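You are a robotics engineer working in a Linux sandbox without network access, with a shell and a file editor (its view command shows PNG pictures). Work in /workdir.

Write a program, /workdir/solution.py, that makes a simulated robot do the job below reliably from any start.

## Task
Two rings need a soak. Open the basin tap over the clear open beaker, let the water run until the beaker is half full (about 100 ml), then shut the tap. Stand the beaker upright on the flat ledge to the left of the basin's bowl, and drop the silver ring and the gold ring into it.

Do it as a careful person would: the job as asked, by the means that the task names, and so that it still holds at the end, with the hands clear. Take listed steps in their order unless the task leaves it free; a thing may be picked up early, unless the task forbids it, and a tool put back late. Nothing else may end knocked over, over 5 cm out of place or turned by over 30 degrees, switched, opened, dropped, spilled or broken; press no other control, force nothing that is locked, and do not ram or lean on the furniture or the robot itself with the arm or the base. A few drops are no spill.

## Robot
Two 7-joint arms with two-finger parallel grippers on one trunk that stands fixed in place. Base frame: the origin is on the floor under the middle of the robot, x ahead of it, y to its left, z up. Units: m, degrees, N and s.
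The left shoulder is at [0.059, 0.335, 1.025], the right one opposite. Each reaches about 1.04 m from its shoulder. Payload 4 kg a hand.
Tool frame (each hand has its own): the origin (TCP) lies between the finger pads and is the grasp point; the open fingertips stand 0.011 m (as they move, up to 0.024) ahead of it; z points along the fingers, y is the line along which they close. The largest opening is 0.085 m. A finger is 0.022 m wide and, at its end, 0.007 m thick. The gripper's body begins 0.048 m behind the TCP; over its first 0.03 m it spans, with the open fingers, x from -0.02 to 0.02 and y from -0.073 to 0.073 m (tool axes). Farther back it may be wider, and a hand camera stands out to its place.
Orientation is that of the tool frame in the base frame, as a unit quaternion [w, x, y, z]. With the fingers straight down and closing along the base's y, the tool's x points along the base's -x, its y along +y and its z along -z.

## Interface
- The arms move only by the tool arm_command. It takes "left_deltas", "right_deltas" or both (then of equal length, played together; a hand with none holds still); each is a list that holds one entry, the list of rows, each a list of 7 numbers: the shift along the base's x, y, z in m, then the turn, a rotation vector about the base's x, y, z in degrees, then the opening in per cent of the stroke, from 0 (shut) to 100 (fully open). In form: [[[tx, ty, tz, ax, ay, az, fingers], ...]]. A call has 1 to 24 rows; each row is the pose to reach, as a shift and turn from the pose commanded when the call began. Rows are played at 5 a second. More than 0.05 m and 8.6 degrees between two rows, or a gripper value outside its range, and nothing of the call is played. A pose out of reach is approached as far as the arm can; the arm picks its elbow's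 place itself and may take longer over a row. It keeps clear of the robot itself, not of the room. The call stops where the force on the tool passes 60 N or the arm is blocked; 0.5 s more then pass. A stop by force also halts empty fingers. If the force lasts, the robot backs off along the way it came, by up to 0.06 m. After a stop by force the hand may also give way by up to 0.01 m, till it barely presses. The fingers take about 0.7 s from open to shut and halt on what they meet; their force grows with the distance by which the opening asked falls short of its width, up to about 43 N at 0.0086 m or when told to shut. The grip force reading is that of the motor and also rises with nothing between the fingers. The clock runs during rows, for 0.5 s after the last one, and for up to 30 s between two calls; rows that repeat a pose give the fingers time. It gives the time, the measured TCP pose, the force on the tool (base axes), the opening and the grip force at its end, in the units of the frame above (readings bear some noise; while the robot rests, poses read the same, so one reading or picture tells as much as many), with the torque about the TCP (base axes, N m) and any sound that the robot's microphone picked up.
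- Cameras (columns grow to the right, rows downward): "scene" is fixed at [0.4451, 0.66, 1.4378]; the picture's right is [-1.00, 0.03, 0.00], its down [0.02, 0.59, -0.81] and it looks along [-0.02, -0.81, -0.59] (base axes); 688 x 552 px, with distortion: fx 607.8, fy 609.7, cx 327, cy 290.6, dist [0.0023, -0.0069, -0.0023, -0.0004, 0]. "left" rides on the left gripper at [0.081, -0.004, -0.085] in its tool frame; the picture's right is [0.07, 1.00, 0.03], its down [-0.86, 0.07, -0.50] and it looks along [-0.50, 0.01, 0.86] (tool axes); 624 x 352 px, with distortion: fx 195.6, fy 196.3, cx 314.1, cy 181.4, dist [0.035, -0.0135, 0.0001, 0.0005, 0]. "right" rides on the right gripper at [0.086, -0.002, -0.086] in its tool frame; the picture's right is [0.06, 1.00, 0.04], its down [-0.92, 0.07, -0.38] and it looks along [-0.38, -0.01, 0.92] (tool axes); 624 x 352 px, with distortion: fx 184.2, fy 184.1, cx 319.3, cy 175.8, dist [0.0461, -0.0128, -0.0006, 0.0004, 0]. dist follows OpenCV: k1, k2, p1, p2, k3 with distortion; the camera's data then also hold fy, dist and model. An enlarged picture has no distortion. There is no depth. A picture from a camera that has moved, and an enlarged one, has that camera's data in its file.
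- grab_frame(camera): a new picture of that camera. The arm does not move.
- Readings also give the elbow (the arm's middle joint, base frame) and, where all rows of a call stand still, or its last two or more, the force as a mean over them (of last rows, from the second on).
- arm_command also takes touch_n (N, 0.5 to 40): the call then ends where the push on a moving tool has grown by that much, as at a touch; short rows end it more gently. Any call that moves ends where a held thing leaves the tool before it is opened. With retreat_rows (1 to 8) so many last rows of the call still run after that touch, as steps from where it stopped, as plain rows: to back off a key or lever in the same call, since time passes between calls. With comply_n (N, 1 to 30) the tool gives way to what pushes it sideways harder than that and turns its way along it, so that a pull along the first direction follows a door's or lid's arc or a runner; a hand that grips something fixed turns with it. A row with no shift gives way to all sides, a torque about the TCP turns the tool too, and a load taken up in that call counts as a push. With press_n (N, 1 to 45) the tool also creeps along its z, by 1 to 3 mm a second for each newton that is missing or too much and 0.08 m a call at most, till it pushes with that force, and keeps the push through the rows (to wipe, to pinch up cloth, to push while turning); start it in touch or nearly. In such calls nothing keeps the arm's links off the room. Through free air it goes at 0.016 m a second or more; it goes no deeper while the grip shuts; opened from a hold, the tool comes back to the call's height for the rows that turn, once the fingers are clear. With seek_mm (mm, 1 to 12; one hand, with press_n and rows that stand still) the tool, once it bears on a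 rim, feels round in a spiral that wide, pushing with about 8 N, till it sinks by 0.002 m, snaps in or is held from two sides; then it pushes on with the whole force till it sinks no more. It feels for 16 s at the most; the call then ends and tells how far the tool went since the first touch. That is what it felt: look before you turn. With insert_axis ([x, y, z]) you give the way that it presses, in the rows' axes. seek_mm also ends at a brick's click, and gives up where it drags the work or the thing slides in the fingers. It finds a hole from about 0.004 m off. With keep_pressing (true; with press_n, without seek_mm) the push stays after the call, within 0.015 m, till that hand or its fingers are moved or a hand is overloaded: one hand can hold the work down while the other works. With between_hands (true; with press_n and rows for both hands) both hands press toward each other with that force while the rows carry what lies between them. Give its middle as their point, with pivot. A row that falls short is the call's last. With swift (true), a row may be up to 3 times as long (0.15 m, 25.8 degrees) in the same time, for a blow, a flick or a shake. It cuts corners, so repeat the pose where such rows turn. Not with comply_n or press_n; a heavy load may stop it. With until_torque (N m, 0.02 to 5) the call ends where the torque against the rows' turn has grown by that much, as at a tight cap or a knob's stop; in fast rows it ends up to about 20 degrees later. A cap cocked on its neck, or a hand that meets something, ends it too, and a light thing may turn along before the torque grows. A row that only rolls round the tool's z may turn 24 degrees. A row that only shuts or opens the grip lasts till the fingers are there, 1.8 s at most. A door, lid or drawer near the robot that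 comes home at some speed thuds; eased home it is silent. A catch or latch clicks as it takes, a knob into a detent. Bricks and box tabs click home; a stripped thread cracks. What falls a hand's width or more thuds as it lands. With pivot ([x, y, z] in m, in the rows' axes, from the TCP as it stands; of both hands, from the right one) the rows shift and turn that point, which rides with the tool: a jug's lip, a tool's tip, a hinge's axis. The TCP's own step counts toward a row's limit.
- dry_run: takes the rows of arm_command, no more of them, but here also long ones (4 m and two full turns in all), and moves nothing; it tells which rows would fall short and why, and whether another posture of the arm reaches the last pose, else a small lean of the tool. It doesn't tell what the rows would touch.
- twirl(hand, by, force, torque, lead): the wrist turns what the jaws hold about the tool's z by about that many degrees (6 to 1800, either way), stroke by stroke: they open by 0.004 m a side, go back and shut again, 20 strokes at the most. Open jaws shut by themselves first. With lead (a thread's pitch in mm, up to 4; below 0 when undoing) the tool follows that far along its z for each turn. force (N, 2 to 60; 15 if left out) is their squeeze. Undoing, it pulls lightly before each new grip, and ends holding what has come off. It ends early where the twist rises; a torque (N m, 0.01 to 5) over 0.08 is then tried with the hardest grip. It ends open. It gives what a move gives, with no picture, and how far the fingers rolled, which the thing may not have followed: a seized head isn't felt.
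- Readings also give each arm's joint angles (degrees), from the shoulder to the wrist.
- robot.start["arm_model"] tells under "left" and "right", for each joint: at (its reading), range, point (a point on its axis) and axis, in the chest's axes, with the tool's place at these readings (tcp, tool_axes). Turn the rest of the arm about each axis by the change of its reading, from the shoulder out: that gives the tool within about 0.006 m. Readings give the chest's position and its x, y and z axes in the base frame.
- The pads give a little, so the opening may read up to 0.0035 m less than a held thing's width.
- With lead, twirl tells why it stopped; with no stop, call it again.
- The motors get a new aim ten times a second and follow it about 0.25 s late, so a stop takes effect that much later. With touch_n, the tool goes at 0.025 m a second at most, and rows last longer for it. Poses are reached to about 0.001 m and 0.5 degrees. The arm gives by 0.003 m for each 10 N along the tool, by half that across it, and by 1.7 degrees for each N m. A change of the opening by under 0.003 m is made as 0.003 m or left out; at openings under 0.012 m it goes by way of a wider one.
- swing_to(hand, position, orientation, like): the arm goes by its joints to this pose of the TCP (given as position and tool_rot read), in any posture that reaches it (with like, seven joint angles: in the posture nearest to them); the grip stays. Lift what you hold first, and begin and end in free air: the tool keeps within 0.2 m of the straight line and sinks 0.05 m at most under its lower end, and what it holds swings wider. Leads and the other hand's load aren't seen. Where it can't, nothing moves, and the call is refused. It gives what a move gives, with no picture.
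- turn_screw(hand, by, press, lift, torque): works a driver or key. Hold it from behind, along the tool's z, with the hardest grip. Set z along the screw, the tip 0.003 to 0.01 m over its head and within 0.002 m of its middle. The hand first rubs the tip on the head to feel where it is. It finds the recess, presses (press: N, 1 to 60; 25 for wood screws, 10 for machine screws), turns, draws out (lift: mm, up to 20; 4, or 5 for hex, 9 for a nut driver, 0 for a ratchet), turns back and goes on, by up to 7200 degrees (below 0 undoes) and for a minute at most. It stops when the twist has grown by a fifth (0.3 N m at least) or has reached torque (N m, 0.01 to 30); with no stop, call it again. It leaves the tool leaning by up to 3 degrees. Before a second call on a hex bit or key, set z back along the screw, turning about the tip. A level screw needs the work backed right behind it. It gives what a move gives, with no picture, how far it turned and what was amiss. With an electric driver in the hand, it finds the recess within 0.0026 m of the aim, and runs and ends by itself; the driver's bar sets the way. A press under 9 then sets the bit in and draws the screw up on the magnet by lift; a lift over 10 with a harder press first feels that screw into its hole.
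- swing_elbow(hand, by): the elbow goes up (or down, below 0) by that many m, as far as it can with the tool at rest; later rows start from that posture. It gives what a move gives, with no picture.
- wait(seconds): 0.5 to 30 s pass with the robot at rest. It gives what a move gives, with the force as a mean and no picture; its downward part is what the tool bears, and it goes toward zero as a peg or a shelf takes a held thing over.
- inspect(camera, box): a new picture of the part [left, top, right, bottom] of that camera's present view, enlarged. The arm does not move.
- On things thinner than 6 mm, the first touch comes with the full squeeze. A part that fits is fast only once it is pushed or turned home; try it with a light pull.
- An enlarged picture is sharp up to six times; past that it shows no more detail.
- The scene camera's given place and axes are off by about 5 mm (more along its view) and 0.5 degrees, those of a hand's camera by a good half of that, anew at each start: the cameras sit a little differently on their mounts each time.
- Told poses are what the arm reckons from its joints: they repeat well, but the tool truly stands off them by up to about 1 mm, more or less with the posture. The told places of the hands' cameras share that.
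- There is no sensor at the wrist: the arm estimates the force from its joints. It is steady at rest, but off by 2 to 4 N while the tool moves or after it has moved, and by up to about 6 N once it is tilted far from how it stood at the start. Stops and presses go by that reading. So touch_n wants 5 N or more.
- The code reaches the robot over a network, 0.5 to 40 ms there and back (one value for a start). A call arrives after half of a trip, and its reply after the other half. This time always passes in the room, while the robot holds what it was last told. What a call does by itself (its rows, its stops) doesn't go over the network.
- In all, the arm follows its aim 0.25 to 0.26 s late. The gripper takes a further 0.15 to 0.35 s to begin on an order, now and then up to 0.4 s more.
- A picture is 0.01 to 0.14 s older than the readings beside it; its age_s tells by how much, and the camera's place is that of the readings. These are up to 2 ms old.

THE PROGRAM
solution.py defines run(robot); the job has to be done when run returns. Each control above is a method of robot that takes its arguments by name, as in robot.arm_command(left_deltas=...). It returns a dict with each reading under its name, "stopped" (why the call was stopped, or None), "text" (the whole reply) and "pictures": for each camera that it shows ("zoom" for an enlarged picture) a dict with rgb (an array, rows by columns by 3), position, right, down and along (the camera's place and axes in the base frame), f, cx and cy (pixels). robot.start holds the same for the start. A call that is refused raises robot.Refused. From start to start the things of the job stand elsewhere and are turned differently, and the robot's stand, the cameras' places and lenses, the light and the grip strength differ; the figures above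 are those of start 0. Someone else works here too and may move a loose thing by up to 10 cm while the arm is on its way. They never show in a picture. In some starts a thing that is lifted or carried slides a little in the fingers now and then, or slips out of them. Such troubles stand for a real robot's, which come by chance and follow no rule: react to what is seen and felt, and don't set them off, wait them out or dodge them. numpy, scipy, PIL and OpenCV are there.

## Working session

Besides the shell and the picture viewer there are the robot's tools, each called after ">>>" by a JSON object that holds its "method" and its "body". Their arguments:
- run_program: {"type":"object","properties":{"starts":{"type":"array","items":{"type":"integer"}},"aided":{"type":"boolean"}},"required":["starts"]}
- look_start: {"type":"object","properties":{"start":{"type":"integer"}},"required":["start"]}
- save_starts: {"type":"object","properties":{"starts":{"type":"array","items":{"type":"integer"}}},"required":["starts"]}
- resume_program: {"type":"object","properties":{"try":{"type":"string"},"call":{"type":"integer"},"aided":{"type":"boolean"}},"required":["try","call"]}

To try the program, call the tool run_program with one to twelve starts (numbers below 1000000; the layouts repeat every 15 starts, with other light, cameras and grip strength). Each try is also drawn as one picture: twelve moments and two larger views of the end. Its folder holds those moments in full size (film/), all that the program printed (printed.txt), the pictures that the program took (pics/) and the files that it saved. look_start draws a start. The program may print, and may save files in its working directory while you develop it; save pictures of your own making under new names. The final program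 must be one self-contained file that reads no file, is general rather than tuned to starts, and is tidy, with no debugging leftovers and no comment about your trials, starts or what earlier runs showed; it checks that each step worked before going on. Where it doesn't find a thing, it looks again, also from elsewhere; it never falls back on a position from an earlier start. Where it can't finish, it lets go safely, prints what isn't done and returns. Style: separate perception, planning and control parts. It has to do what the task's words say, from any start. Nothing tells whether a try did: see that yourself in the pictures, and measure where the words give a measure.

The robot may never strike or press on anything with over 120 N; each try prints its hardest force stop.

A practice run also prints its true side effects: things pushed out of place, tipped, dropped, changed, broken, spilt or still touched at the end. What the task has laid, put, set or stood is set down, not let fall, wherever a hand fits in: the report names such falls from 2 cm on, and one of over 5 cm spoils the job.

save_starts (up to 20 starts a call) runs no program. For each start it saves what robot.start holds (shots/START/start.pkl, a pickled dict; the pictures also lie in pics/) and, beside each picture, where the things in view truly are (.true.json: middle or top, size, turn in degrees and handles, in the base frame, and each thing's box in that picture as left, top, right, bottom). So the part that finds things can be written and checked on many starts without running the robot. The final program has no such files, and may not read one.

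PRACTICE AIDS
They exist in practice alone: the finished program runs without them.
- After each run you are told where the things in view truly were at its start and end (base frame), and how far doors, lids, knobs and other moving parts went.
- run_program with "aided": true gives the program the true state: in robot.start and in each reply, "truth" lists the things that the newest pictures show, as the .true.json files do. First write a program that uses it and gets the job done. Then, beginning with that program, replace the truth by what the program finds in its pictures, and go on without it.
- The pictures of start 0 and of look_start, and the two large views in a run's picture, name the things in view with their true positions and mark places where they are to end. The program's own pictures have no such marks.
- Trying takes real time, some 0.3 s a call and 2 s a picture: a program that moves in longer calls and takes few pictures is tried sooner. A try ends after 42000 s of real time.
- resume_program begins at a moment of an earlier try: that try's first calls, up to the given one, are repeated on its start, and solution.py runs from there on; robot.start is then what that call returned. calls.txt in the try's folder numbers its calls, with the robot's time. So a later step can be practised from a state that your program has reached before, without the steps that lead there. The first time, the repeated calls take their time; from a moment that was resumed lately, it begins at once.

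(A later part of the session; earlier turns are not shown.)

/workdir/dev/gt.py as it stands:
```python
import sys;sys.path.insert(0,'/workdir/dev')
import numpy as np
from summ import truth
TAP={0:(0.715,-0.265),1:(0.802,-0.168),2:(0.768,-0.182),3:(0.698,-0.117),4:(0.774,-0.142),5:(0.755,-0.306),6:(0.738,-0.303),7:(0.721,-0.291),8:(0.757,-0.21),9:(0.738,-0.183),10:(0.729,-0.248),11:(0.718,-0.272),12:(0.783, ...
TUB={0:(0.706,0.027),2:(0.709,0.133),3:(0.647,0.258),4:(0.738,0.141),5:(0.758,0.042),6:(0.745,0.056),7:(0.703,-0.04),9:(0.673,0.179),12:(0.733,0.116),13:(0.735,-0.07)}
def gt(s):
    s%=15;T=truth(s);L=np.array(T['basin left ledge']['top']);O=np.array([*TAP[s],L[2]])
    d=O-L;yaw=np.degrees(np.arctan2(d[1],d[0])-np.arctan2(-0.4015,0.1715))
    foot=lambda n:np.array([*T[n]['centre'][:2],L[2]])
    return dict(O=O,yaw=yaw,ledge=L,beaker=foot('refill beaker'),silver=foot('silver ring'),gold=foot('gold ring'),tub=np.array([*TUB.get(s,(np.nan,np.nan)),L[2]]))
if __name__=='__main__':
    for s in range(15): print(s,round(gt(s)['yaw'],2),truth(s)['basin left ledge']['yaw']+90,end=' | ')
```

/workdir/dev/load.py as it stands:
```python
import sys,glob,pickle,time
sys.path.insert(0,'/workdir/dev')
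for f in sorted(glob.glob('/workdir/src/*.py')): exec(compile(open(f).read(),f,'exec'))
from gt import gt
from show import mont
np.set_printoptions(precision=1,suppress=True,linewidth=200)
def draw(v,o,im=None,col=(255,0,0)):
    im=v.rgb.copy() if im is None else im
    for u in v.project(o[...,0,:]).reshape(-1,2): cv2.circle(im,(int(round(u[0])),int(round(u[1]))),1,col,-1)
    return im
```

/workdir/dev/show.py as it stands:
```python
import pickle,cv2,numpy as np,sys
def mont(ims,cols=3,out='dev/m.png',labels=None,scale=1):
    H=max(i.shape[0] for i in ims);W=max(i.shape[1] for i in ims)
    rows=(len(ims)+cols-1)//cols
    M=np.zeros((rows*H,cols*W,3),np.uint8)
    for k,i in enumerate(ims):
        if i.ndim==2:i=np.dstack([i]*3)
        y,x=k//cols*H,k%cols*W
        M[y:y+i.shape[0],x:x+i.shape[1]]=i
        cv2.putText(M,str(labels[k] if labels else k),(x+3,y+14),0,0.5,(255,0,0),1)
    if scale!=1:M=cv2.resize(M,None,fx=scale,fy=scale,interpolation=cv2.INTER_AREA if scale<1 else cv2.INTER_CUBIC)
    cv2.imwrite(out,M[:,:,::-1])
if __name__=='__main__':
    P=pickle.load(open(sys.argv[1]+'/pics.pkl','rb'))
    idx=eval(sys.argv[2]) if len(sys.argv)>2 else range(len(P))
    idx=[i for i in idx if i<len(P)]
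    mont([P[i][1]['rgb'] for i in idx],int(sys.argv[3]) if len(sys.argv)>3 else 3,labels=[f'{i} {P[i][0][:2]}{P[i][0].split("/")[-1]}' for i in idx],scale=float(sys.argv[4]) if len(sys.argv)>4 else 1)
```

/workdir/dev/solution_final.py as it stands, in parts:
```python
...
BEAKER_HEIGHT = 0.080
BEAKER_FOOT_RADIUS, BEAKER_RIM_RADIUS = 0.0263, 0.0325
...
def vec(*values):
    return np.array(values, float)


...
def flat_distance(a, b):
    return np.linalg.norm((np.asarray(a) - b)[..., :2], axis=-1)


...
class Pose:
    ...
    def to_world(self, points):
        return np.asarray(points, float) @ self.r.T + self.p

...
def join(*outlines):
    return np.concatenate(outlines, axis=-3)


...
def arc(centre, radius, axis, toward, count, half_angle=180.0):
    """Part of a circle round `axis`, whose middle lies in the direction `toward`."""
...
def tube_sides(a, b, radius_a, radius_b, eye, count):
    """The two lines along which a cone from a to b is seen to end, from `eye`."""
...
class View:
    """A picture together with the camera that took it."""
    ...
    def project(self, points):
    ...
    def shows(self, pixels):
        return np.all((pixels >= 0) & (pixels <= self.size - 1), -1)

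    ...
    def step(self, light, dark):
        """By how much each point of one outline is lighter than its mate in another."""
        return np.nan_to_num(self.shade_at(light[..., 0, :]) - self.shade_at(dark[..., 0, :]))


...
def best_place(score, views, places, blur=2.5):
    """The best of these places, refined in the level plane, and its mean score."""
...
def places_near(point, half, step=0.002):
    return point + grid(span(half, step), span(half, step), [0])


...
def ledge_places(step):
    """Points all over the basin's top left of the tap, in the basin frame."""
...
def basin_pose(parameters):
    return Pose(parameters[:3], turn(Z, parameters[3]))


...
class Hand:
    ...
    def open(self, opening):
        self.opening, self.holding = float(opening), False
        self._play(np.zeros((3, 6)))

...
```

```bash
cd /workdir && cat > dev/b3.py <<'E'
exec(open('/workdir/dev/load.py').read())
from multiprocessing import Pool
import os
S=pickle.load(open('/workdir/dev/beakers.pkl','rb'))
def cands(k):
    n,close,f,B,p=S[k];v=View(p,p['corr']);rng=np.random.default_rng(k)
    out=[]
    if v.shows(v.project(f+vec([0,0,0],[0,0,.08]))).all(): out.append((True,*best_place(beaker_score,[v],places_near(f,.015,.001))))
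    pl=basin_pose(B).to_world(ledge_places(.003));pl=pl[flat_distance(pl,f)>.02]
    for _ in range(4):
        h,w=best_place(beaker_score,[v],pl);pl=pl[flat_distance(pl,h)>.02]
        if flat_distance(h,f)>.015: out.append((False,h,w))
    return out
def coh(view,foot,w,cl,lim):
    top=foot+BEAKER_HEIGHT*Z
    def o(g):
        r0,r1=BEAKER_FOOT_RADIUS+g,BEAKER_RIM_RADIUS+g
        return join(arc(top,r1,Z,view.eye-top,120),arc(foot,r0,Z,view.eye-foot,40,70),tube_sides(foot,top,r0,r1,view.eye,40))
    O=np.array([o(g) for g in np.arange(-.003,.0021,.0005)])
    st=np.clip(view.step(O[w:],O[:-w]).mean(-1),-cl,cl).reshape(len(O)-w,-1,20).mean(-1)
    return np.minimum(np.ptp(st,axis=0)/lim,1).mean()
PAR=[(2,.03,.03),(2,.02,.02),(2,.05,.04),(1,.02,.02),(1,.01,.012),(3,.04,.04)]
def job(k):
    v=View(S[k][4],S[k][4]['corr'])
    return [(k,t,S[k][1],flat_distance(f,S[k][2]),s,*[coh(v,f,*p) for p in PAR]) for t,f,s in C[k]]
if not os.path.exists('/workdir/dev/bc.pkl'):
    with Pool(8) as p: pickle.dump(p.map(cands,range(len(S))),open('/workdir/dev/bc.pkl','wb'))
C=pickle.load(open('/workdir/dev/bc.pkl','rb'))
with Pool(8) as p: A=np.array(sum(p.map(job,range(len(S))),[]),float)
np.set_printoptions(precision=2,suppress=True)
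T=A[:,1]>0
for close in (0,1):
    m=A[:,2]==close;print('close' if close else 'far',(m&T).sum(),(m&~T).sum())
    for c in range(4,A.shape[1]):
        F=A[m&~T];F=F[np.argsort(-F[:,c])[:5]]
        print(' ',(['old']+PAR)[c-4],'true low',np.sort(A[m&T,c])[:5],'false top',F[:,c],'at cm',np.round(F[:,3]*100))
E
timeout 550 python dev/b3.py
```

```text
far 63 173
  old true low [0.44 0.49 0.5  0.53 0.54] false top [0.58 0.57 0.56 0.56 0.54] at cm [25. 25. 23. 25. 23.]
  (2, 0.03, 0.03) true low [0.42 0.45 0.47 0.5  0.51] false top [0.57 0.55 0.54 0.53 0.52] at cm [15.  2. 15. 21. 12.]
  (2, 0.02, 0.02) true low [0.37 0.4  0.46 0.47 0.47] false top [0.6  0.6  0.59 0.59 0.56] at cm [15. 21.  2. 15. 12.]
  (2, 0.05, 0.04) true low [0.45 0.48 0.52 0.53 0.54] false top [0.64 0.54 0.54 0.53 0.53] at cm [15. 15. 12. 21.  2.]
  (1, 0.02, 0.02) true low [0.45 0.47 0.52 0.52 0.52] false top [0.58 0.56 0.52 0.52 0.52] at cm [15. 12.  2. 15. 21.]
  (1, 0.01, 0.012) true low [0.36 0.39 0.43 0.44 0.45] false top [0.57 0.57 0.55 0.55 0.54] at cm [21. 12.  2. 15. 15.]
  (3, 0.04, 0.04) true low [0.36 0.4  0.4  0.41 0.42] false top [0.54 0.51 0.5  0.47 0.44] at cm [15.  2. 21. 15. 15.]
close 52 191
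  old true low [0.36 0.38 0.4  0.45 0.61] false top [0.58 0.57 0.45 0.45 0.44] at cm [ 2.  2.  2.  2. 14.]
  (2, 0.03, 0.03) true low [0.68 0.69 0.74 0.75 0.75] false top [0.5  0.49 0.49 0.49 0.49] at cm [8. 8. 8. 8. 8.]
  (2, 0.02, 0.02) true low [0.67 0.72 0.73 0.78 0.78] false top [0.54 0.54 0.53 0.52 0.52] at cm [8. 8. 8. 7. 9.]
  (2, 0.05, 0.04) true low [0.67 0.72 0.73 0.74 0.74] false top [0.55 0.54 0.53 0.52 0.52] at cm [8. 8. 8. 9. 8.]
  (1, 0.02, 0.02) true low [0.68 0.73 0.73 0.74 0.75] false top [0.52 0.51 0.5  0.5  0.5 ] at cm [8. 8. 8. 8. 8.]
  (1, 0.01, 0.012) true low [0.67 0.7  0.73 0.76 0.77] false top [0.52 0.51 0.49 0.49 0.48] at cm [8. 8. 8. 7. 8.]
  (3, 0.04, 0.04) true low [0.59 0.65 0.69 0.69 0.7 ] false top [0.47 0.46 0.46 0.46 0.44] at cm [8. 8. 9. 8. 9.]
```

```bash
cd /workdir && ls && cat src/0_head.py src/a_geometry.py src/b_perception.py
```

```text
__pycache__
dev
pics
runs
shots
solution.py
src
start0
"""Half-fill the beaker at the basin tap, stand it on the left ledge, drop two rings in.

The right hand holds the beaker from the side; the left hand works the tap's lever
and picks the rings from above. Things are found by fitting their outlines to pictures.

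Parts: dimensions, geometry, perception, planning, control, the job.
"""
import copy
import time

import cv2
import numpy as np
from scipy.optimize import minimize
from scipy.spatial.transform import Rotation

# -------------------------------------------------------------- dimensions
# Metres, degrees, newtons and millilitres. The basin frame has its origin at the
# foot of the tap, x toward the wall, y to the left and z up.

WALL_X = 0.067
BASIN_MIDDLE_Y = -0.008
BASIN_HALF_EDGE = [(-0.391, 0.0), (-0.388, 0.058), (-0.379, 0.108), (-0.365, 0.158),
                   (-0.347, 0.208), (-0.307, 0.308), (-0.274, 0.408), (-0.256, 0.510),
                   (-0.228, 0.531), (WALL_X, 0.531)]
BOWL_MIDDLE = (-0.198, BASIN_MIDDLE_Y)
BOWL_HALF_AXES = (0.150, 0.275)
LEDGE_MIDDLE = (-0.172, 0.401, 0.0)
LEDGE_HALF_SIZE = (0.065, 0.100)
BACK_SHELF_BOX = ((-0.085, -0.55, 0.0), (WALL_X, 0.21, 0.18))
CADDY_BOX = ((-0.060, 0.52, 0.24), (WALL_X, 0.80, 0.55))

TAP_BODY_RADIUS = 0.021
TAP_FLANGE_RADIUS = 0.0245
SPOUT_ROOT, SPOUT_ROOT_RADIUS = (-0.030, 0.0, 0.0465), 0.0142
SPOUT_END, SPOUT_END_RADIUS = (-0.1145, 0.0, 0.0665), 0.0125
SPOUT_END_NORMAL = (-0.969, 0.0, 0.247)
OUTLET, OUTLET_RADIUS = (-0.1045, 0.0, 0.044), 0.010
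LEVER_HINGE = (0.0125, 0.0, 0.098)
LEVER_REAR, LEVER_TIP = (0.0175, 0.0, 0.100), (-0.085, 0.0, 0.118)
LEVER_WIDTH, LEVER_THICKNESS = 0.023, 0.0065

BEAKER_HEIGHT = 0.080
BEAKER_FOOT_RADIUS, BEAKER_RIM_RADIUS = 0.0263, 0.0325
BEAKER_WALL, BEAKER_FLOOR = 0.0023, 0.0104
BEAKER_ML_PER_METRE = 2670.0
RING_RADIUS, RING_HEIGHT, RING_WALL = 0.0118, 0.008, 0.002
TUB_FOOT_RADIUS, TUB_RADIUS, TUB_LID_HEIGHT, TUB_HEIGHT = 0.0515, 0.068, 0.114, 0.128

STROKE, FINGER_WIDTH = 0.085, 0.022
WRIST_BEHIND = 0.31
WRIST_REACH = (0.285, 0.705)
SHOULDER_FROM_CHEST = {"left": (0.059, 0.335, 0.0), "right": (0.059, -0.335, 0.0)}

WANTED_ML, ML_TOLERANCE = 100.0, 10.0
NEWTON_PER_ML = 0.00981


class Unfinished(Exception):
    """A step could not be done."""


class Slipped(Unfinished):
    """What a hand held has left its fingers."""


class RingMissing(Unfinished):
    """A ring is nowhere to be seen on the ledge."""


# ---------------------------------------------------------------- geometry

X, Y, Z = np.eye(3)


def vec(*values):
    return np.array(values, float)


def unit(v):
    return v / (np.linalg.norm(v, axis=-1, keepdims=True) + 1e-12)


def turn(axis, degrees):
    return Rotation.from_rotvec(np.asarray(axis) * np.radians(degrees)).as_matrix()


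def flat_distance(a, b):
    return np.linalg.norm((np.asarray(a) - b)[..., :2], axis=-1)


def grid(*axes):
    """All combinations of the given coordinates, one to a row."""
    return np.stack(np.meshgrid(*axes, indexing="ij"), -1).reshape(-1, len(axes)).astype(float)


def span(half, step):
    return np.arange(-half, half + step / 2, step)


class Pose:
    """A position and a rotation matrix; also a frame that other points are given in."""

    def __init__(self, position, rotation):
        self.p = np.asarray(position, float)
        self.r = rotation

    def to_world(self, points):
        return np.asarray(points, float) @ self.r.T + self.p

    def to_local(self, points):
        return (np.asarray(points, float) - self.p) @ self.r

    def shifted(self, offset):
        return Pose(self.p + offset, self.r)

    def backed(self, distance):
        """The same pose, drawn back along its own z."""
        return self.shifted(-distance * self.r[:, 2])

    def turned_about(self, point, axis, degrees):
        rotation = turn(axis, degrees)
        return Pose(point + rotation @ (self.p - point), rotation @ self.r)

    def way_to(self, goal):
        """The shift and the rotation vector, in degrees, that lead to `goal`."""
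        return goal.p - self.p, Rotation.from_matrix(goal.r @ self.r.T).as_rotvec(degrees=True)

    def poses_to(self, goal, count):
        shift, twist = self.way_to(goal)
        return [Pose(self.p + share * shift, turn(twist, share) @ self.r)
                for share in np.linspace(0, 1, count)]


# An outline is an array (..., n, 2, 3): n points on a thing's edges, each paired
# with a second point a little farther along the same edge.

def join(*outlines):
    return np.concatenate(outlines, axis=-3)


def line(a, b, count):
    share = ((np.arange(count) + 0.5) / count)[:, None, None] + vec(0, 0.01)[:, None]
    a, b = np.asarray(a, float)[..., None, None, :], np.asarray(b, float)[..., None, None, :]
    return a + share * (b - a)


def arc(centre, radius, axis, toward, count, half_angle=180.0):
    """Part of a circle round `axis`, whose middle lies in the direction `toward`."""
    side = unit(np.cross(axis, toward))
    front = unit(np.cross(side, axis))
    angle = np.radians(half_angle * ((2 * np.arange(count) + 1) / count - 1))
    angle = angle[:, None, None] + vec(-0.005, 0.005)[:, None]
    ring = np.cos(angle) * front[..., None, None, :] + np.sin(angle) * side[..., None, None, :]
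    return np.asarray(centre, float)[..., None, None, :] + radius * ring


def tube_sides(a, b, radius_a, radius_b, eye, count):
    """The two lines along which a cone from a to b is seen to end, from `eye`."""
    length = np.linalg.norm(b - a, axis=-1, keepdims=True)
    axis = (b - a) / length
    along = np.sum((eye - a) * axis, -1, keepdims=True)
    out = eye - a - along * axis
    radius_at_eye = radius_a + (radius_b - radius_a) * along / length
    cos = np.clip(radius_at_eye / (np.linalg.norm(out, axis=-1, keepdims=True) + 1e-9), -1, 1)
    front = unit(out) * cos
    side = np.cross(axis, unit(out)) * np.sqrt(1 - cos ** 2)
    return join(*[line(a + radius_a * way, b + radius_b * way, count)
                  for way in (front + side, front - side)])


# -------------------------------------------------------------- perception

# The least scores at which a thing counts as seen.
FINGERS_SEEN, BASIN_SEEN, TAP_SEEN, TUB_SEEN = 0.35, 0.65, 0.30, 0.40
BEAKER_SEEN, HELD_BEAKER_SEEN, HALF_HIDDEN_BEAKER_SEEN = 0.54, 0.28, 0.42
RING_SEEN, RING_SEEN_AGAIN = 0.85, 0.75
WATER_SEEN, SPLASH_SEEN = 0.035, 0.005

YELLOW = vec(1, 0, -1)


class View:
    """A picture together with the camera that took it."""

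    def __init__(self, picture, correction=0.0):
        self.rgb = np.asarray(picture["rgb"])
        self.eye = np.asarray(picture["position"], float) + correction
        self.axes = np.array([picture["right"], picture["down"], picture["along"]], float)
        self.focal = vec(picture["f"], picture.get("fy", picture["f"]))
        self.centre = vec(picture["cx"], picture["cy"])
        self.distortion = picture.get("dist")
        self.size = vec(self.rgb.shape[1], self.rgb.shape[0])
        self.shade = cv2.GaussianBlur(np.log(self.rgb.astype(np.float32) + 20), (0, 0), 0.9)
        grey = self.shade.mean(-1)
        self._detail = cv2.GaussianBlur(np.abs(grey - cv2.GaussianBlur(grey, (0, 0), 2)), (0, 0), 2)
        self._edges = {}

    def project(self, points):
        local = (np.asarray(points, float) - self.eye) @ self.axes.T
        flat = local[..., :2] / np.maximum(local[..., 2:], 1e-4)
        if self.distortion is not None:
            k1, k2, p1, p2, k3 = self.distortion
            x, y = flat[..., 0], flat[..., 1]
            r2 = x * x + y * y
            gain = 1 + r2 * (k1 + r2 * (k2 + r2 * k3))
            bent = np.stack([x * gain + 2 * p1 * x * y + p2 * (r2 + 2 * x * x),
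                             y * gain + p1 * (r2 + 2 * y * y) + 2 * p2 * x * y], -1)
            flat = np.where(r2[..., None] < 3.0, bent, 10 * flat)
        return np.clip(flat * self.focal + self.centre, -3e4, 3e4)

    def shows(self, pixels):
        return np.all((pixels >= 0) & (pixels <= self.size - 1), -1)

    @staticmethod
    def sample(image, pixels):
        table = pixels.reshape(-1, pixels.shape[-2], 2).astype(np.float32)
        values = [cv2.remap(image, table[i:i + 30000], None, cv2.INTER_LINEAR)
                  for i in range(0, len(table), 30000)]
        return np.concatenate(values).reshape(pixels.shape[:-1] + image.shape[2:])

    def shade_at(self, points):
        """Logarithms of red, green and blue; NaN outside the picture."""
        pixels = self.project(points)
        return np.where(self.shows(pixels)[..., None], self.sample(self.shade, pixels), np.nan)

    def edges(self, blur):
        """Edge directions as doubled-angle vectors; faint edges count like strong ones."""
        if not self._edges:
            gx, gy = cv2.Sobel(self.shade, -1, 1, 0), cv2.Sobel(self.shade, -1, 0, 1)
            xx, yy, xy = [cv2.GaussianBlur((a * b).sum(2), (0, 0), 0.9)
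                          for a, b in ((gx, gx), (gy, gy), (gx, gy))]
            grain = 4 * np.percentile(xx + yy, 30) + 5e-4
            scale = cv2.dilate(xx + yy, np.ones((5, 5))) + grain
            self._edges[0] = (np.dstack([xx - yy, 2 * xy]) / scale[..., None]).astype(np.float32)
        if blur not in self._edges:
            gain = float(np.hypot(1, blur / 1.3))
            self._edges[blur] = gain * cv2.GaussianBlur(self._edges[0], (0, 0), blur)
        return self._edges[blur]

    def match(self, outline, blur=0):
        """How well an outline lies on edges that run its way, from -1 to about 1."""
        pixels = self.project(outline)
        tx, ty = np.moveaxis(unit(pixels[..., 1, :] - pixels[..., 0, :]), -1, 0)
        field = self.sample(self.edges(blur), pixels[..., 0, :])
        return (field[..., 0] * (ty * ty - tx * tx) - field[..., 1] * 2 * tx * ty).mean(-1)

    def detail(self, outline):
        """How much fine contrast there is along an outline."""
        return self.sample(self._detail, self.project(outline[..., 0, :])).mean(-1)

    def step(self, light, dark):
        """By how much each point of one outline is lighter than its mate in another."""
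        return np.nan_to_num(self.shade_at(light[..., 0, :]) - self.shade_at(dark[..., 0, :]))


def climb(score, start, steps):
    """The parameters near `start` with the highest score, and that score."""
    steps = np.asarray(steps, float)
    simplex = np.vstack([np.zeros(len(steps)), np.eye(len(steps))])
    best = minimize(lambda v: -score(start + v * steps), simplex[0], method="Nelder-Mead",
                    options={"initial_simplex": simplex, "xatol": 0.03, "fatol": 1e-4})
    return start + best.x * steps, -best.fun


def best_place(score, views, places, blur=2.5):
    """The best of these places, refined in the level plane, and its mean score."""
    coarse = sum(score(view, places, blur) for view in views)
    rough = places[coarse.argmax()]
    shift, value = climb(lambda d: np.mean([score(v, rough + vec(*d, 0), 0.8) for v in views]),
                         np.zeros(2), [0.0015] * 2)
    return rough + vec(*shift, 0), value


def places_near(point, half, step=0.002):
    return point + grid(span(half, step), span(half, step), [0])


def basin_corners():
    half = np.array(BASIN_HALF_EDGE)
    corners = np.vstack([half, (half * vec(1, -1))[::-1]]) + vec(0, BASIN_MIDDLE_Y)
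    return np.column_stack([corners, np.zeros(len(corners))])


def ledge_places(step):
    """Points all over the basin's top left of the tap, in the basin frame."""
    places = grid(np.arange(-0.39, WALL_X, step), np.arange(0.12, 0.53, step), [0])
    polygon = basin_corners()[:, :2].astype(np.float32)
    inside = [cv2.pointPolygonTest(polygon, (x, y), True) > 0.004 for x, y, _ in places]
    beside_bowl = np.linalg.norm((places[:, :2] - BOWL_MIDDLE) / BOWL_HALF_AXES, axis=1) > 0.97
    return places[np.array(inside) & beside_bowl]


def camera_correction(sights, opening):
    """How far a hand camera truly sits from its told place, and a score.

    `sights` are pairs of a view of the open fingers and the tool's pose at that time.
    """
    lines = []
    for side in (1, -1):
        inner, middle, outer = side * (opening / 2 + vec(-0.0002, 0.0021, 0.0073))
        lines += [line((0.0105, middle, -0.024), (0.0105, middle, 0.008), 10),
                  line((0.0105, outer, -0.024), (0.0105, outer, 0.008), 10),
                  line((-0.0101, inner, -0.024), (-0.0101, inner, 0.007), 8),
                  line((0.0065, inner, 0.0112), (-0.006, inner, 0.0112), 6),
                  line((0.0105, middle, 0.0097), (0.0105, outer - side * 0.001, 0.0097), 6)]
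    pads = join(*lines)

    def score(shift, blur):
        return np.mean([view.match(tool.to_world(pads - shift), blur) for view, tool in sights], 0)

    shifts = grid(span(0.012, 0.001), span(0.010, 0.001), span(0.012, 0.002))
    guesses = shifts[np.argsort(-score(shifts[:, None, None], 2))[:12]]
    fits = [climb(lambda shift: score(shift, 0.8), guess, [0.0007] * 3) for guess in guesses]
    return max(fits, key=lambda fit: fit[1])


def basin_pose(parameters):
    return Pose(parameters[:3], turn(Z, parameters[3]))


def find_basin(views):
    """Rough x, y, z and yaw of the basin from the edge of its white top, and a score."""
    corners = basin_corners()
    edge = join(*[line(a, b, 1 + int(min(np.linalg.norm(b - a), 0.6) / 0.045))
                  for a, b in zip(corners, corners[1:])])
    inward = np.cross(unit(edge[:, 1] - edge[:, 0]), Z)[:, None]

    def whiter_inside(origins, yaw, margin):
        inner, outer = [origins[..., None, None, :] + (edge + way * inward) @ turn(Z, yaw).T
                        for way in (margin, -margin)]
        return np.mean([np.clip(view.step(inner, outer).mean(-1) / 0.25, -1, 1).mean(-1)
                        for view in views], 0)

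    def score(parameters):
        lines = np.mean([view.match(basin_pose(parameters).to_world(edge), 2) for view in views])
        return lines + whiter_inside(parameters[:3], parameters[3], 0.012)

    origins = grid(np.arange(0.58, 0.93, 0.015), np.arange(-0.48, 0.04, 0.015), [0.80, 0.83, 0.86])
    guesses = []
    for yaw in span(15, 2.5):
        scores = whiter_inside(origins, yaw, 0.018)
        guesses.append((vec(*origins[scores.argmax()], yaw), scores.max()))
    guesses.sort(key=lambda guess: -guess[1])
    fits = [climb(score, guess, [0.006, 0.006, 0.006, 1.0]) for guess, _ in guesses[:3]]
    return max(fits, key=lambda fit: fit[1])


def tap_outline(eye):
    outlet = vec(*OUTLET)
    return join(tube_sides(0.008 * Z, 0.09 * Z, TAP_BODY_RADIUS, TAP_BODY_RADIUS, eye, 10),
                arc(0.001 * Z, TAP_FLANGE_RADIUS, Z, eye, 10, 90),
                tube_sides(vec(*SPOUT_ROOT), vec(*SPOUT_END),
                           SPOUT_ROOT_RADIUS, SPOUT_END_RADIUS, eye, 14),
                arc(SPOUT_END, SPOUT_END_RADIUS, vec(*SPOUT_END_NORMAL), Z, 16),
                arc(outlet, OUTLET_RADIUS, Z, eye - outlet, 6, 80),
                line((WALL_X, -0.12, 0), (WALL_X, 0.12, 0), 16))


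def lever_outline(eye, swivel):
    rotation = turn(Z, swivel)
    near = np.copysign(LEVER_WIDTH / 2, (eye @ rotation)[1]) * Y
    rear, tip, under = vec(*LEVER_REAR), vec(*LEVER_TIP), -LEVER_THICKNESS * Z
    return join(line(rear + near, tip + near, 14), line(rear - near, tip - near, 14),
                line(tip + near, tip - near, 6), line(rear + near, rear - near, 6),
                line(tip + near + under, tip - near + under, 6),
                line(rear + near + under, tip + near + under, 14)[4:]) @ rotation.T


def find_tap(views, rough):
    """Exact x, y, z and yaw of the basin and the lever's swivel, and a score."""
    def score(parameters, blur, shifts=0.0, with_lever=True):
        basin, total = basin_pose(parameters), 0.0
        for view in views:
            eye = basin.to_local(view.eye)
            outline = tap_outline(eye)
            if with_lever:
                outline = join(outline, lever_outline(eye, parameters[4]))
            total = total + view.match(basin.to_world(outline) + shifts, blur)
        return total / len(views)

    shifts = grid(*[span(0.024, 0.003)] * 3)
    scores = score(rough, 3, shifts[:, None, None], with_lever=False)
    fits = []
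    for shift in shifts[np.argsort(-scores)[:3]]:
        guess = max((vec(*(rough[:3] + shift), rough[3], swivel) for swivel in span(46, 2)),
                    key=lambda parameters: score(parameters, 3))
        guess, _ = climb(lambda p: score(p, 3), guess, [0.002, 0.002, 0.002, 1.0, 1.5])
        fits.append(climb(lambda p: score(p, 1), guess, [0.001, 0.001, 0.001, 0.5, 0.7]))
    return max(fits, key=lambda fit: fit[1])


def tumbler_outline(foot, axis, height, foot_radius, top_radius, eye):
    """The outer edge of a standing cone as `eye` sees it."""
    top = foot + height * axis
    return join(arc(top, top_radius, axis, top - eye, 14, 90),
                arc(foot, foot_radius, axis, eye - foot, 12, 80),
                tube_sides(foot, top, foot_radius, top_radius, eye, 11))


def tub_score(view, foot, blur):
    def outline(grown):
        return tumbler_outline(foot, Z, TUB_LID_HEIGHT, TUB_FOOT_RADIUS + grown,
                               TUB_RADIUS - 0.002 + grown, view.eye)

    darker = np.clip(view.step(outline(0.008), outline(-0.008)).mean(-1) / 0.7, -1, 1)
    return darker.mean(-1) + 0.5 * view.match(outline(0), blur)


def beaker_score(view, foot, blur, axis=Z):
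    """The clear beaker shows by thin edges and by dimming, a little, what lies behind it."""
    def outline(grown):
        return tumbler_outline(foot, axis, BEAKER_HEIGHT, BEAKER_FOOT_RADIUS + grown,
                               BEAKER_RIM_RADIUS + grown, view.eye)

    top = foot + BEAKER_HEIGHT * axis
    near_rim = arc(top, BEAKER_RIM_RADIUS - BEAKER_WALL / 2, axis, view.eye - top, 14, 90)
    step = view.step(outline(0.003), outline(-0.005))[..., 0]
    dimmed = np.where(np.abs(step) < 0.45, np.clip(step / 0.08, -1, 1), 0)
    return view.match(join(outline(-0.0005), near_rim), blur) + 0.5 * dimmed.mean(-1)


def find_held_beaker(view, tool, foot, axis):
    """Foot and axis of the beaker, which may have slid or swung in the fingers, and a score."""
    def placed(change):
        """`change` is the rim's shift along the tool's axes, in mm, and a swing about the rim."""
        swing = np.radians(change[..., 3:])
        up = unit(np.cos(swing) * axis + np.sin(swing) * np.cross(tool.r[:, 1], axis))
        return foot + 0.001 * change[..., :3] @ tool.r.T + BEAKER_HEIGHT * (axis - up), up

    def outline(change):
        base, up = placed(change)
        top = base + BEAKER_HEIGHT * up
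        return join(arc(top, BEAKER_RIM_RADIUS, up, view.eye - top, 40),
                    arc(top, BEAKER_RIM_RADIUS - BEAKER_WALL, up, view.eye - top, 24, 90),
                    arc(base, BEAKER_FOOT_RADIUS, up, view.eye - base, 16, 60),
                    tube_sides(base, top, BEAKER_FOOT_RADIUS, BEAKER_RIM_RADIUS - 0.001,
                               view.eye, 12))

    def score(change, blur=1):
        fit = view.match(outline(change)[..., in_view, :, :], blur)
        return fit - 0.007 * np.abs(change[..., 3])

    in_view = view.shows(view.project(outline(np.zeros(4))[:, 0]))
    changes = grid(span(21, 1), [0], span(12, 1), span(12, 3))
    scores, guesses = score(changes, 2.5), [np.zeros(4)]
    for _ in range(3):
        guesses.append(changes[scores.argmax()])
        scores[np.linalg.norm(changes - guesses[-1], axis=1) < 5] = -1
    # Of fits that are about equally good, the one that moved least is the likeliest.
    change, value = max((climb(score, guess, np.ones(4)) for guess in guesses),
                        key=lambda fit: fit[1] - 0.006 * np.linalg.norm(fit[0]))
    return *placed(change), value


def water_seen(view, foot, axis):
    """Millilitres in the beaker, by the bluish edge of the surface; None if there is none."""
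    heights = np.arange(BEAKER_FLOOR, BEAKER_HEIGHT, 0.00025)
    radii = np.interp(heights, [0, BEAKER_HEIGHT], [BEAKER_FOOT_RADIUS, BEAKER_RIM_RADIUS])
    inner, outer = [arc(foot + heights[:, None] * axis, radii[:, None, None, None] - inset,
                        Z, foot - view.eye, 60, 115)
                    for inset in (BEAKER_WALL + 0.0008, BEAKER_WALL - 0.0008)]
    step = view.step(inner, outer)
    bluer = np.clip(step[..., 1:].mean(-1) - step[..., 0], -0.15, 0.15).mean(-1)
    if bluer.max() < WATER_SEEN:
        return None
    return (heights[bluer.argmax()] - BEAKER_FLOOR) * BEAKER_ML_PER_METRE


def water_changed(before, after, foot):
    """The share of the water that looks different in the second of two views from one place."""
    points = foot + grid(span(0.018, 0.003), span(0.018, 0.003), np.arange(0.004, 0.045, 0.002))
    change = (after.shade_at(points) - before.shade_at(points)).mean(-1)
    return np.mean(np.abs(change - np.nanmedian(change)) > 0.08)


def ring_outline(foot, grown, eye):
    return join(arc(foot + RING_HEIGHT * Z, RING_RADIUS + grown, Z, foot - eye, 10, 90),
                arc(foot, RING_RADIUS + grown, Z, eye - foot, 10, 90))


def ring_score(view, foot, blur):
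    """A ring is a dark band round a light hole, and crisper than any shadow.

    The white top may end just beside it.
    """
    around, edge, band = [ring_outline(foot, grown, view.eye) for grown in (0.004, -0.0003, -0.003)]
    darkest_white = np.percentile(view.shade[::8, ::8], 85) - 0.8
    white = view.shade_at(around[..., 0, :]).mean(-1) > darkest_white
    darker = white * np.clip(view.step(around, band).mean(-1) / 0.12, -1, 1)
    hole = arc(foot + RING_HEIGHT / 2 * Z, 0.003, Z, X, 4)
    hollow = (view.shade_at(hole[..., 0, :]).mean(-1) > darkest_white - 0.15).mean(-1)
    bore = arc(foot + RING_HEIGHT * Z, RING_RADIUS - RING_WALL, Z, X, 12)
    roundness = view.match(join(edge, bore), max(blur, 1.5))
    share = white.mean(-1)
    fit = (0.5 + 0.5 * hollow) * 0.7 * darker.mean(-1) + share * roundness
    crisp = np.minimum(view.detail(bore) / 0.012, 1)
    return crisp * fit / np.maximum(share, 0.75)


def ring_metal(view, foot):
    """Told by the ring's yellowest part, since after a fall it may stand on its edge."""
    disc = places_near(foot + RING_HEIGHT * Z, RING_RADIUS, 0.001)
    disc = disc[flat_distance(disc, foot) < RING_RADIUS]
    white = np.nanmedian(view.shade_at(ring_outline(foot, 0.004, view.eye)[:, 0]) @ YELLOW)
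    return "gold" if np.nanpercentile(view.shade_at(disc) @ YELLOW, 85) > white + 0.22 else "silver"
```

```bash
cd /workdir && cat src/e_job.py
```

```text
# ----------------------------------------------------------------- the job

STEPS = {"fill": "half-filling the beaker", "stand": "standing the beaker on the ledge",
         "silver": "dropping in the silver ring", "gold": "dropping in the gold ring"}
TRIES = 5
TRAVEL_HEIGHT, RING_CARRY_HEIGHT = 0.17, 0.125
BEAKER_SQUEEZE, RING_SQUEEZES, LEVER_SQUEEZE = 0.055, (0.016, 0.0), 0.0
FIRST_LIFT, MOST_LIFT, SHUT_LIFT = 3.5, 12.0, -5.0
LEAST_FLOW, SHUTTING_SECONDS, READING_SECONDS = 2.5, 0.4, 1.4


class Job:
    def __init__(self, robot):
        self.robot = robot
        self.left, self.right = Hand(robot, "left"), Hand(robot, "right")
        self.scene = None
        self.tap_views = []
        self.grip, self.leg = None, 0
        self.lever_lift = None
        self.ring_grasp = None
        self.water = 0.0
        self.to_do = set(STEPS)

    def do(self):
        self.survey()
        self.fill_and_stand_beaker()
        for metal in METALS:
            try:
                self.drop_ring(metal)
            except RingMissing as trouble:
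                print(f"Going on, although {trouble}.")
        self.go(self.left, LEFT_REST)
        if not self.scene.on_ledge(self.locate_beaker()):
            self.fill_and_stand_beaker()

    def let_go(self):
        """Shut the tap and put down what the hands hold, as far as that can be done."""
        for step in (self.leave_tap, self.put_ring_back, self.set_beaker_down):
            try:
                step()
            except (Unfinished, self.robot.Refused) as trouble:
                print(f"While letting go: {trouble}.")

    # Finding things

    def survey(self):
        self.locate_basin()
        self.left.swing(self.scene.station("left", *LEFT_ENTRY), LEFT_POSTURE)
        self.right.swing(self.scene.station("right", *RIGHT_ENTRY), RIGHT_POSTURE)
        for hand, lookout in ((self.left, LEFT_LEDGE_LOOKOUTS[0]),
                              (self.right, RIGHT_LEDGE_LOOKOUTS[0])):
            hand.open(STROKE)
            hand.calibrate_camera()
            self.go(hand, lookout)
            hand.calibrate_camera()
        self.locate_tap()
        self.go(self.right, RIGHT_LEDGE_LOOKOUTS[0])
        self.locate_tub()
        self.go(self.left, LEFT_REST)

    def go(self, hand, station):
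        hand.move(self.scene.station(hand.side, *station))

    def locate_basin(self):
        views = [View(picture) for picture in self.robot.start["pictures"].values()]
        for _ in range(3):
            basin, score = find_basin(views)
            if score > BASIN_SEEN:
                self.scene = Scene(basin, self.robot.start["chest position"])
                return
            for hand in (self.left, self.right):
                hand.move(hand.pose.shifted(vec(0.03, 0, 0.04)))
            views = [self.left.look(), self.right.look(),
                     View(self.robot.grab_frame(camera="scene")["pictures"]["scene"])]
        raise Unfinished("the basin was not found")

    def look_at_tap(self, hand):
        self.tap_views.append(hand.look_at(self.scene.basin.to_world((-0.05, 0, 0.06)), 0.085))

    def fit_tap(self):
        parameters, score = find_tap(self.tap_views, self.scene.parameters)
        if score > TAP_SEEN:
            self.scene.set_basin(parameters)
        return score > TAP_SEEN

    def locate_tap(self):
        for lookout in RIGHT_TAP_LOOKOUTS:
            self.go(self.right, lookout)
            self.look_at_tap(self.right)
            if len(self.tap_views) > 1 and self.fit_tap():
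                return
        raise Unfinished("the tap was not found")

    def locate_tub(self):
        views = [self.left.look(), self.right.look()]
        foot, score = best_place(tub_score, views, self.scene.ledge(0.008))
        if score > TUB_SEEN:
            self.scene.things["tub"] = foot

    def locate_beaker(self):
        for lookout in RIGHT_LEDGE_LOOKOUTS:
            self.go(self.right, lookout)
            for radius in (0.12, 0.22):
                view = self.right.look_at(self.scene.basin.to_world((-0.17, 0.35, 0.03)), radius)
                foot, score = best_place(beaker_score, [view], self.scene.ledge(0.003))
                if score > BEAKER_SEEN:
                    self.scene.things["beaker"] = foot
                    return foot
        raise Unfinished("the beaker was not found standing on the ledge")

    def note_rings(self):
        """Note the rings that the left camera sees on the ledge; returns their metals."""
        view = self.left.look_at(self.scene.basin.to_world((-0.16, 0.39, 0)), 0.15)
        places, found = self.scene.ledge(0.002), {}
        if "beaker" in self.scene.things:
            places = places[flat_distance(places, self.scene.things["beaker"]) > BEAKER_RIM_RADIUS]
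        for _ in range(2):
            foot, score = best_place(ring_score, [view], places)
            metal = ring_metal(view, foot) if score > RING_SEEN else None
            if metal in self.to_do:
                found.setdefault(metal, foot)
            places = places[flat_distance(places, foot) > 1.6 * RING_RADIUS]
        self.scene.things.update(found)
        return list(found)

    def locate_ring(self, metal):
        for lookout in LEFT_LEDGE_LOOKOUTS:
            self.go(self.left, lookout)
            if metal in self.note_rings():
                return
        raise RingMissing(f"the {metal} ring was not found on the ledge")

    def still_there(self, hand, name, score, enough):
        """Look closely at a thing: how far it is from its noted place, or None if it is gone."""
        noted, (radius, height) = self.scene.things[name], BODIES[name]
        view = hand.look_at(noted + height / 2 * Z, radius + 0.045)
        foot, value = best_place(score, [view], places_near(noted, 0.015, 0.001))
        if value < enough:
            return None
        self.scene.things[name] = foot
        return foot - noted

    def close_in(self, hand, name, way, score, enough):
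        """Follow a thing by eye along `way`; the corrected last pose, or None if it is gone."""
        drift = np.zeros(3)
        for pose, speed in zip(way[:-1], (BRISK, STEADY)):
            hand.move(pose.shifted(drift), speed)
            shift = self.still_there(hand, name, score, enough)
            if shift is None:
                return None
            drift += shift
        if np.linalg.norm(shift) > 0.002:
            hand.move(way[-2].shifted(drift), STEADY)
        return way[-1].shifted(drift)

    # The beaker

    def fill_and_stand_beaker(self):
        self.to_do.add("stand")
        for _ in range(TRIES):
            try:
                foot, heading = self.take_beaker()
                self.carry_beaker(foot, heading, range(2))
                if "fill" in self.to_do or (self.check_beaker() or 0) < WANTED_ML - ML_TOLERANCE:
                    self.carry_beaker(foot, heading, range(2, 2 + len(WAY_TO_SPOUT)))
                    self.fill_beaker()
                self.set_beaker_down()
            except Slipped:
                self.leave_tap()
                self.back_off_beaker()
                continue
            if self.scene.on_ledge(self.locate_beaker()):
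                self.to_do.discard("stand")
                return
        raise Unfinished("the beaker could not be brought to stand on the ledge")

    def take_beaker(self):
        """Grip the standing beaker; returns its foot and the hand's heading."""
        for _ in range(TRIES):
            foot = self.locate_beaker()
            heading, _ = plan_beaker_heading(self.scene, foot)
            way = way_to_beaker(BeakerGrip.planned().tool_for(foot, heading))
            grasp = self.close_in(self.right, "beaker", way, beaker_score, BEAKER_SEEN)
            if grasp is not None and not self.right.feel(grasp):
                if self.right.grip(BEAKER_SQUEEZE, 2 * BEAKER_RIM_RADIUS + 0.003):
                    foot = self.scene.things.pop("beaker")
                    self.grip, self.leg = BeakerGrip(self.right.pose, foot), 0
                    return foot, heading
                self.right.open(STROKE)
            self.right.move(way[0], STEADY)
        raise Unfinished("the beaker could not be gripped")

    def check_beaker(self):
        """See how the beaker sits in the hand; returns the water seen in it, or None."""
        tool = self.right.pose
        view = self.right.look_at(tool.p, 0.062)
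        foot, axis, score = find_held_beaker(view, tool, *self.grip.beaker_at(tool))
        if score > HELD_BEAKER_SEEN:
            self.grip = BeakerGrip(tool, foot, axis)
        return water_seen(view, *self.grip.beaker_at(tool))

    def carry_beaker(self, foot, heading, legs):
        """Pass these poses of the way between `foot` and the spout, allowing for any slide."""
        for leg in legs:
            self.right.move(way_to_spout(self.scene, self.grip, foot, heading)[leg], STEADY)
            self.leg = leg
            self.check_beaker()

    def set_beaker_down(self):
        if not self.right.holding:
            return
        self.note_rings()
        foot, heading = plan_beaker_place(self.scene)
        self.carry_beaker(foot, heading, range(max(self.leg - 1, 1), -1, -1))
        standing = self.grip.tool_for(foot, heading)
        self.right.move(standing.shifted(0.008 * Z), SLOW)
        if not self.right.feel(standing.shifted(-0.012 * Z), CREEPING, force=6):
            raise Unfinished("the beaker did not meet the ledge")
        self.back_off_beaker()

    def back_off_beaker(self):
        self.right.open(STROKE)
        for pose in way_to_beaker(self.right.pose)[-2::-1]:
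            self.right.move(pose, STEADY)

    # The tap

    def fill_beaker(self):
        self.to_do.add("fill")
        self.water = self.check_beaker() or 0.0
        self.pinch_lever()
        for _ in range(TRIES):
            self.let_water_run()
            self.shut_tap()
            if self.water > WANTED_ML - ML_TOLERANCE:
                self.leave_tap()
                self.to_do.discard("fill")
                return
        raise Unfinished("the beaker does not fill")

    def pinch_lever(self):
        for _ in range(TRIES):
            self.left.move(plan_lever_grasp(self.scene)[0].backed(0.10))
            self.look_at_tap(self.left)
            self.fit_tap()
            grasp = plan_lever_grasp(self.scene)[0]
            self.left.open(LEVER_OPENING)
            self.left.move(grasp.backed(0.035), STEADY)
            if not self.left.feel(grasp) and self.left.grip(LEVER_SQUEEZE, LEVER_WIDTH + 0.005):
                self.lever_lift = 0.0
                return
            self.left.open(LEVER_OPENING)
        self.left.move(grasp.backed(0.10))
        self.go(self.left, LEFT_REST)
        raise Unfinished("the tap's lever could not be gripped")

    def set_lever(self, lift):
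        _, hinge, axis = plan_lever_grasp(self.scene)
        change, self.lever_lift = lift - self.lever_lift, lift
        self.left.turn_about(hinge, axis, change)

    def let_water_run(self):
        """Keep a thin stream running until the beaker is about to be half full.

        The water is gauged by eye, and by its weight while no surface can be made out.
        """
        self.set_lever(FIRST_LIFT)
        readings, load = [], None
        while True:
            last_load, load = load, -self.right.wait(0.5)[2]
            seen = self.check_beaker()
            if seen is not None:
                self.water = seen
            elif last_load is not None:
                self.water += (load - last_load) / NEWTON_PER_ML
            readings = readings[-4:] + [(self.right.time, self.water)]
            flow = np.polyfit(*zip(*readings), 1)[0] if len(readings) > 2 else LEAST_FLOW
            seconds_left = (WANTED_ML - self.water) / max(flow, LEAST_FLOW) - SHUTTING_SECONDS
            if seconds_left < READING_SECONDS:
                time.sleep(max(seconds_left, 0))
                return
            if len(readings) > 3 and flow < LEAST_FLOW:
                if self.lever_lift >= MOST_LIFT:
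                    raise Unfinished("no water arrives in the beaker")
                self.set_lever(self.lever_lift + 1)
                readings, load = [], None

    def shut_tap(self):
        """Press the lever down until it goes no farther and the water no longer rises."""
        self.set_lever(SHUT_LIFT)
        for _ in range(TRIES):
            height = self.left.pose.p[2]
            before = self.check_beaker() or self.water
            self.set_lever(self.lever_lift - 1.5)
            self.right.wait(3)
            self.water = self.check_beaker() or before
            if height - self.left.pose.p[2] < 0.0013 and self.water - before < 3:
                return
        raise Unfinished("the tap does not shut")

    def leave_tap(self):
        if self.lever_lift is None:
            return
        if self.lever_lift > 0:
            self.shut_tap()
        self.lever_lift = None
        self.left.open(LEVER_OPENING)
        self.left.move(self.left.pose.backed(0.10), STEADY)
        self.left.open(STROKE)
        self.go(self.left, LEFT_REST)

    # The rings

    def drop_ring(self, metal):
        for _ in range(TRIES):
            try:
                arrived = self.release_ring_over_beaker(self.take_ring(metal))
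            except Slipped:
                arrived = False
            self.raise_left_hand(TRAVEL_HEIGHT)
            self.left.open(STROKE)
            if arrived:
                self.to_do.discard(metal)
                return
        raise Unfinished(f"the {metal} ring could not be brought into the beaker")

    def raise_left_hand(self, height):
        rise = height - self.scene.basin.to_local(self.left.pose.p)[2]
        self.left.move(self.left.pose.shifted(rise * Z), STEADY)

    def take_ring(self, metal):
        """Pick the ring off the ledge; returns its place in the tool frame."""
        for _ in range(TRIES):
            self.locate_ring(metal)
            beaker = self.locate_beaker()
            if not self.scene.on_ledge(beaker) or beaker_in_the_way(self.scene, metal):
                self.go(self.left, LEFT_REST)
                self.fill_and_stand_beaker()
                self.locate_ring(metal)
            self.locate_tub()
            grasp, _ = plan_ring_grasp(self.scene, metal)
            way = [grasp.shifted(height * Z) for height in (0.14, 0.03, 0)]
            self.left.open(RING_OPENING)
            grasp = self.close_in(self.left, metal, way, ring_score, RING_SEEN_AGAIN)
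            if grasp is not None and self.pinch_ring(grasp):
                return self.left.pose.to_local(self.scene.things.pop(metal))
            self.raise_left_hand(TRAVEL_HEIGHT)
            self.left.open(STROKE)
        raise Unfinished(f"the {metal} ring could not be gripped")

    def pinch_ring(self, grasp):
        """Feel for the top at either side of the ring, then close just above it."""
        self.left.move(grasp.shifted(0.012 * Z), STEADY)
        self.left.feel(grasp.shifted(-0.006 * Z), CREEPING, force=6)
        if self.left.pose.p[2] > grasp.p[2] + RING_HEIGHT / 2:
            return False
        self.ring_grasp = self.left.pose.shifted(0.003 * Z)
        self.left.move(self.ring_grasp, SLOW)
        # A ring that stands on its edge may be caught by its faces, which are much closer together.
        if any(self.left.grip(squeeze, 2 * RING_RADIUS + 0.004) for squeeze in RING_SQUEEZES):
            return True
        self.left.open(RING_OPENING)
        return False

    def release_ring_over_beaker(self, ring_in_hand):
        """Let the ring go in the beaker's mouth; True if it is seen to arrive in the water."""
        self.raise_left_hand(RING_CARRY_HEIGHT)
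        for _ in range(TRIES):
            foot = self.locate_beaker()
            above, inside = plan_ring_release(self.scene, self.left.pose, ring_in_hand)
            self.left.move(above, STEADY)
            before = self.right.look_at(foot + BEAKER_HEIGHT / 2 * Z, 0.075)
            views = [before, self.left.look_at(foot + BEAKER_HEIGHT / 2 * Z, 0.075)]
            seen, score = best_place(beaker_score, views, places_near(foot, 0.012, 0.001))
            if score > HALF_HIDDEN_BEAKER_SEEN and not self.left.feel(inside.shifted(seen - foot)):
                self.left.open(RING_RELEASE_OPENING)
                self.left.move(above, SLOW)
                after = self.right.look_at(foot + BEAKER_HEIGHT / 2 * Z, 0.075)
                return water_changed(before, after, seen) > SPLASH_SEEN
        raise Unfinished("the ring could not be brought over the beaker")

    def put_ring_back(self):
        if self.left.holding and self.lever_lift is None:
            self.raise_left_hand(TRAVEL_HEIGHT)
            self.left.move(self.ring_grasp.shifted(0.14 * Z), STEADY)
            self.left.feel(self.ring_grasp)
            self.left.open(RING_OPENING)
            self.raise_left_hand(TRAVEL_HEIGHT)


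def run(robot):
    job = Job(robot)
    try:
        job.do()
    except (Unfinished, robot.Refused) as trouble:
        print(f"Stopping, because {trouble}.")
        job.let_go()
    for step, words in STEPS.items():
        if step in job.to_do:
            print(f"Not done: {words}.")
```

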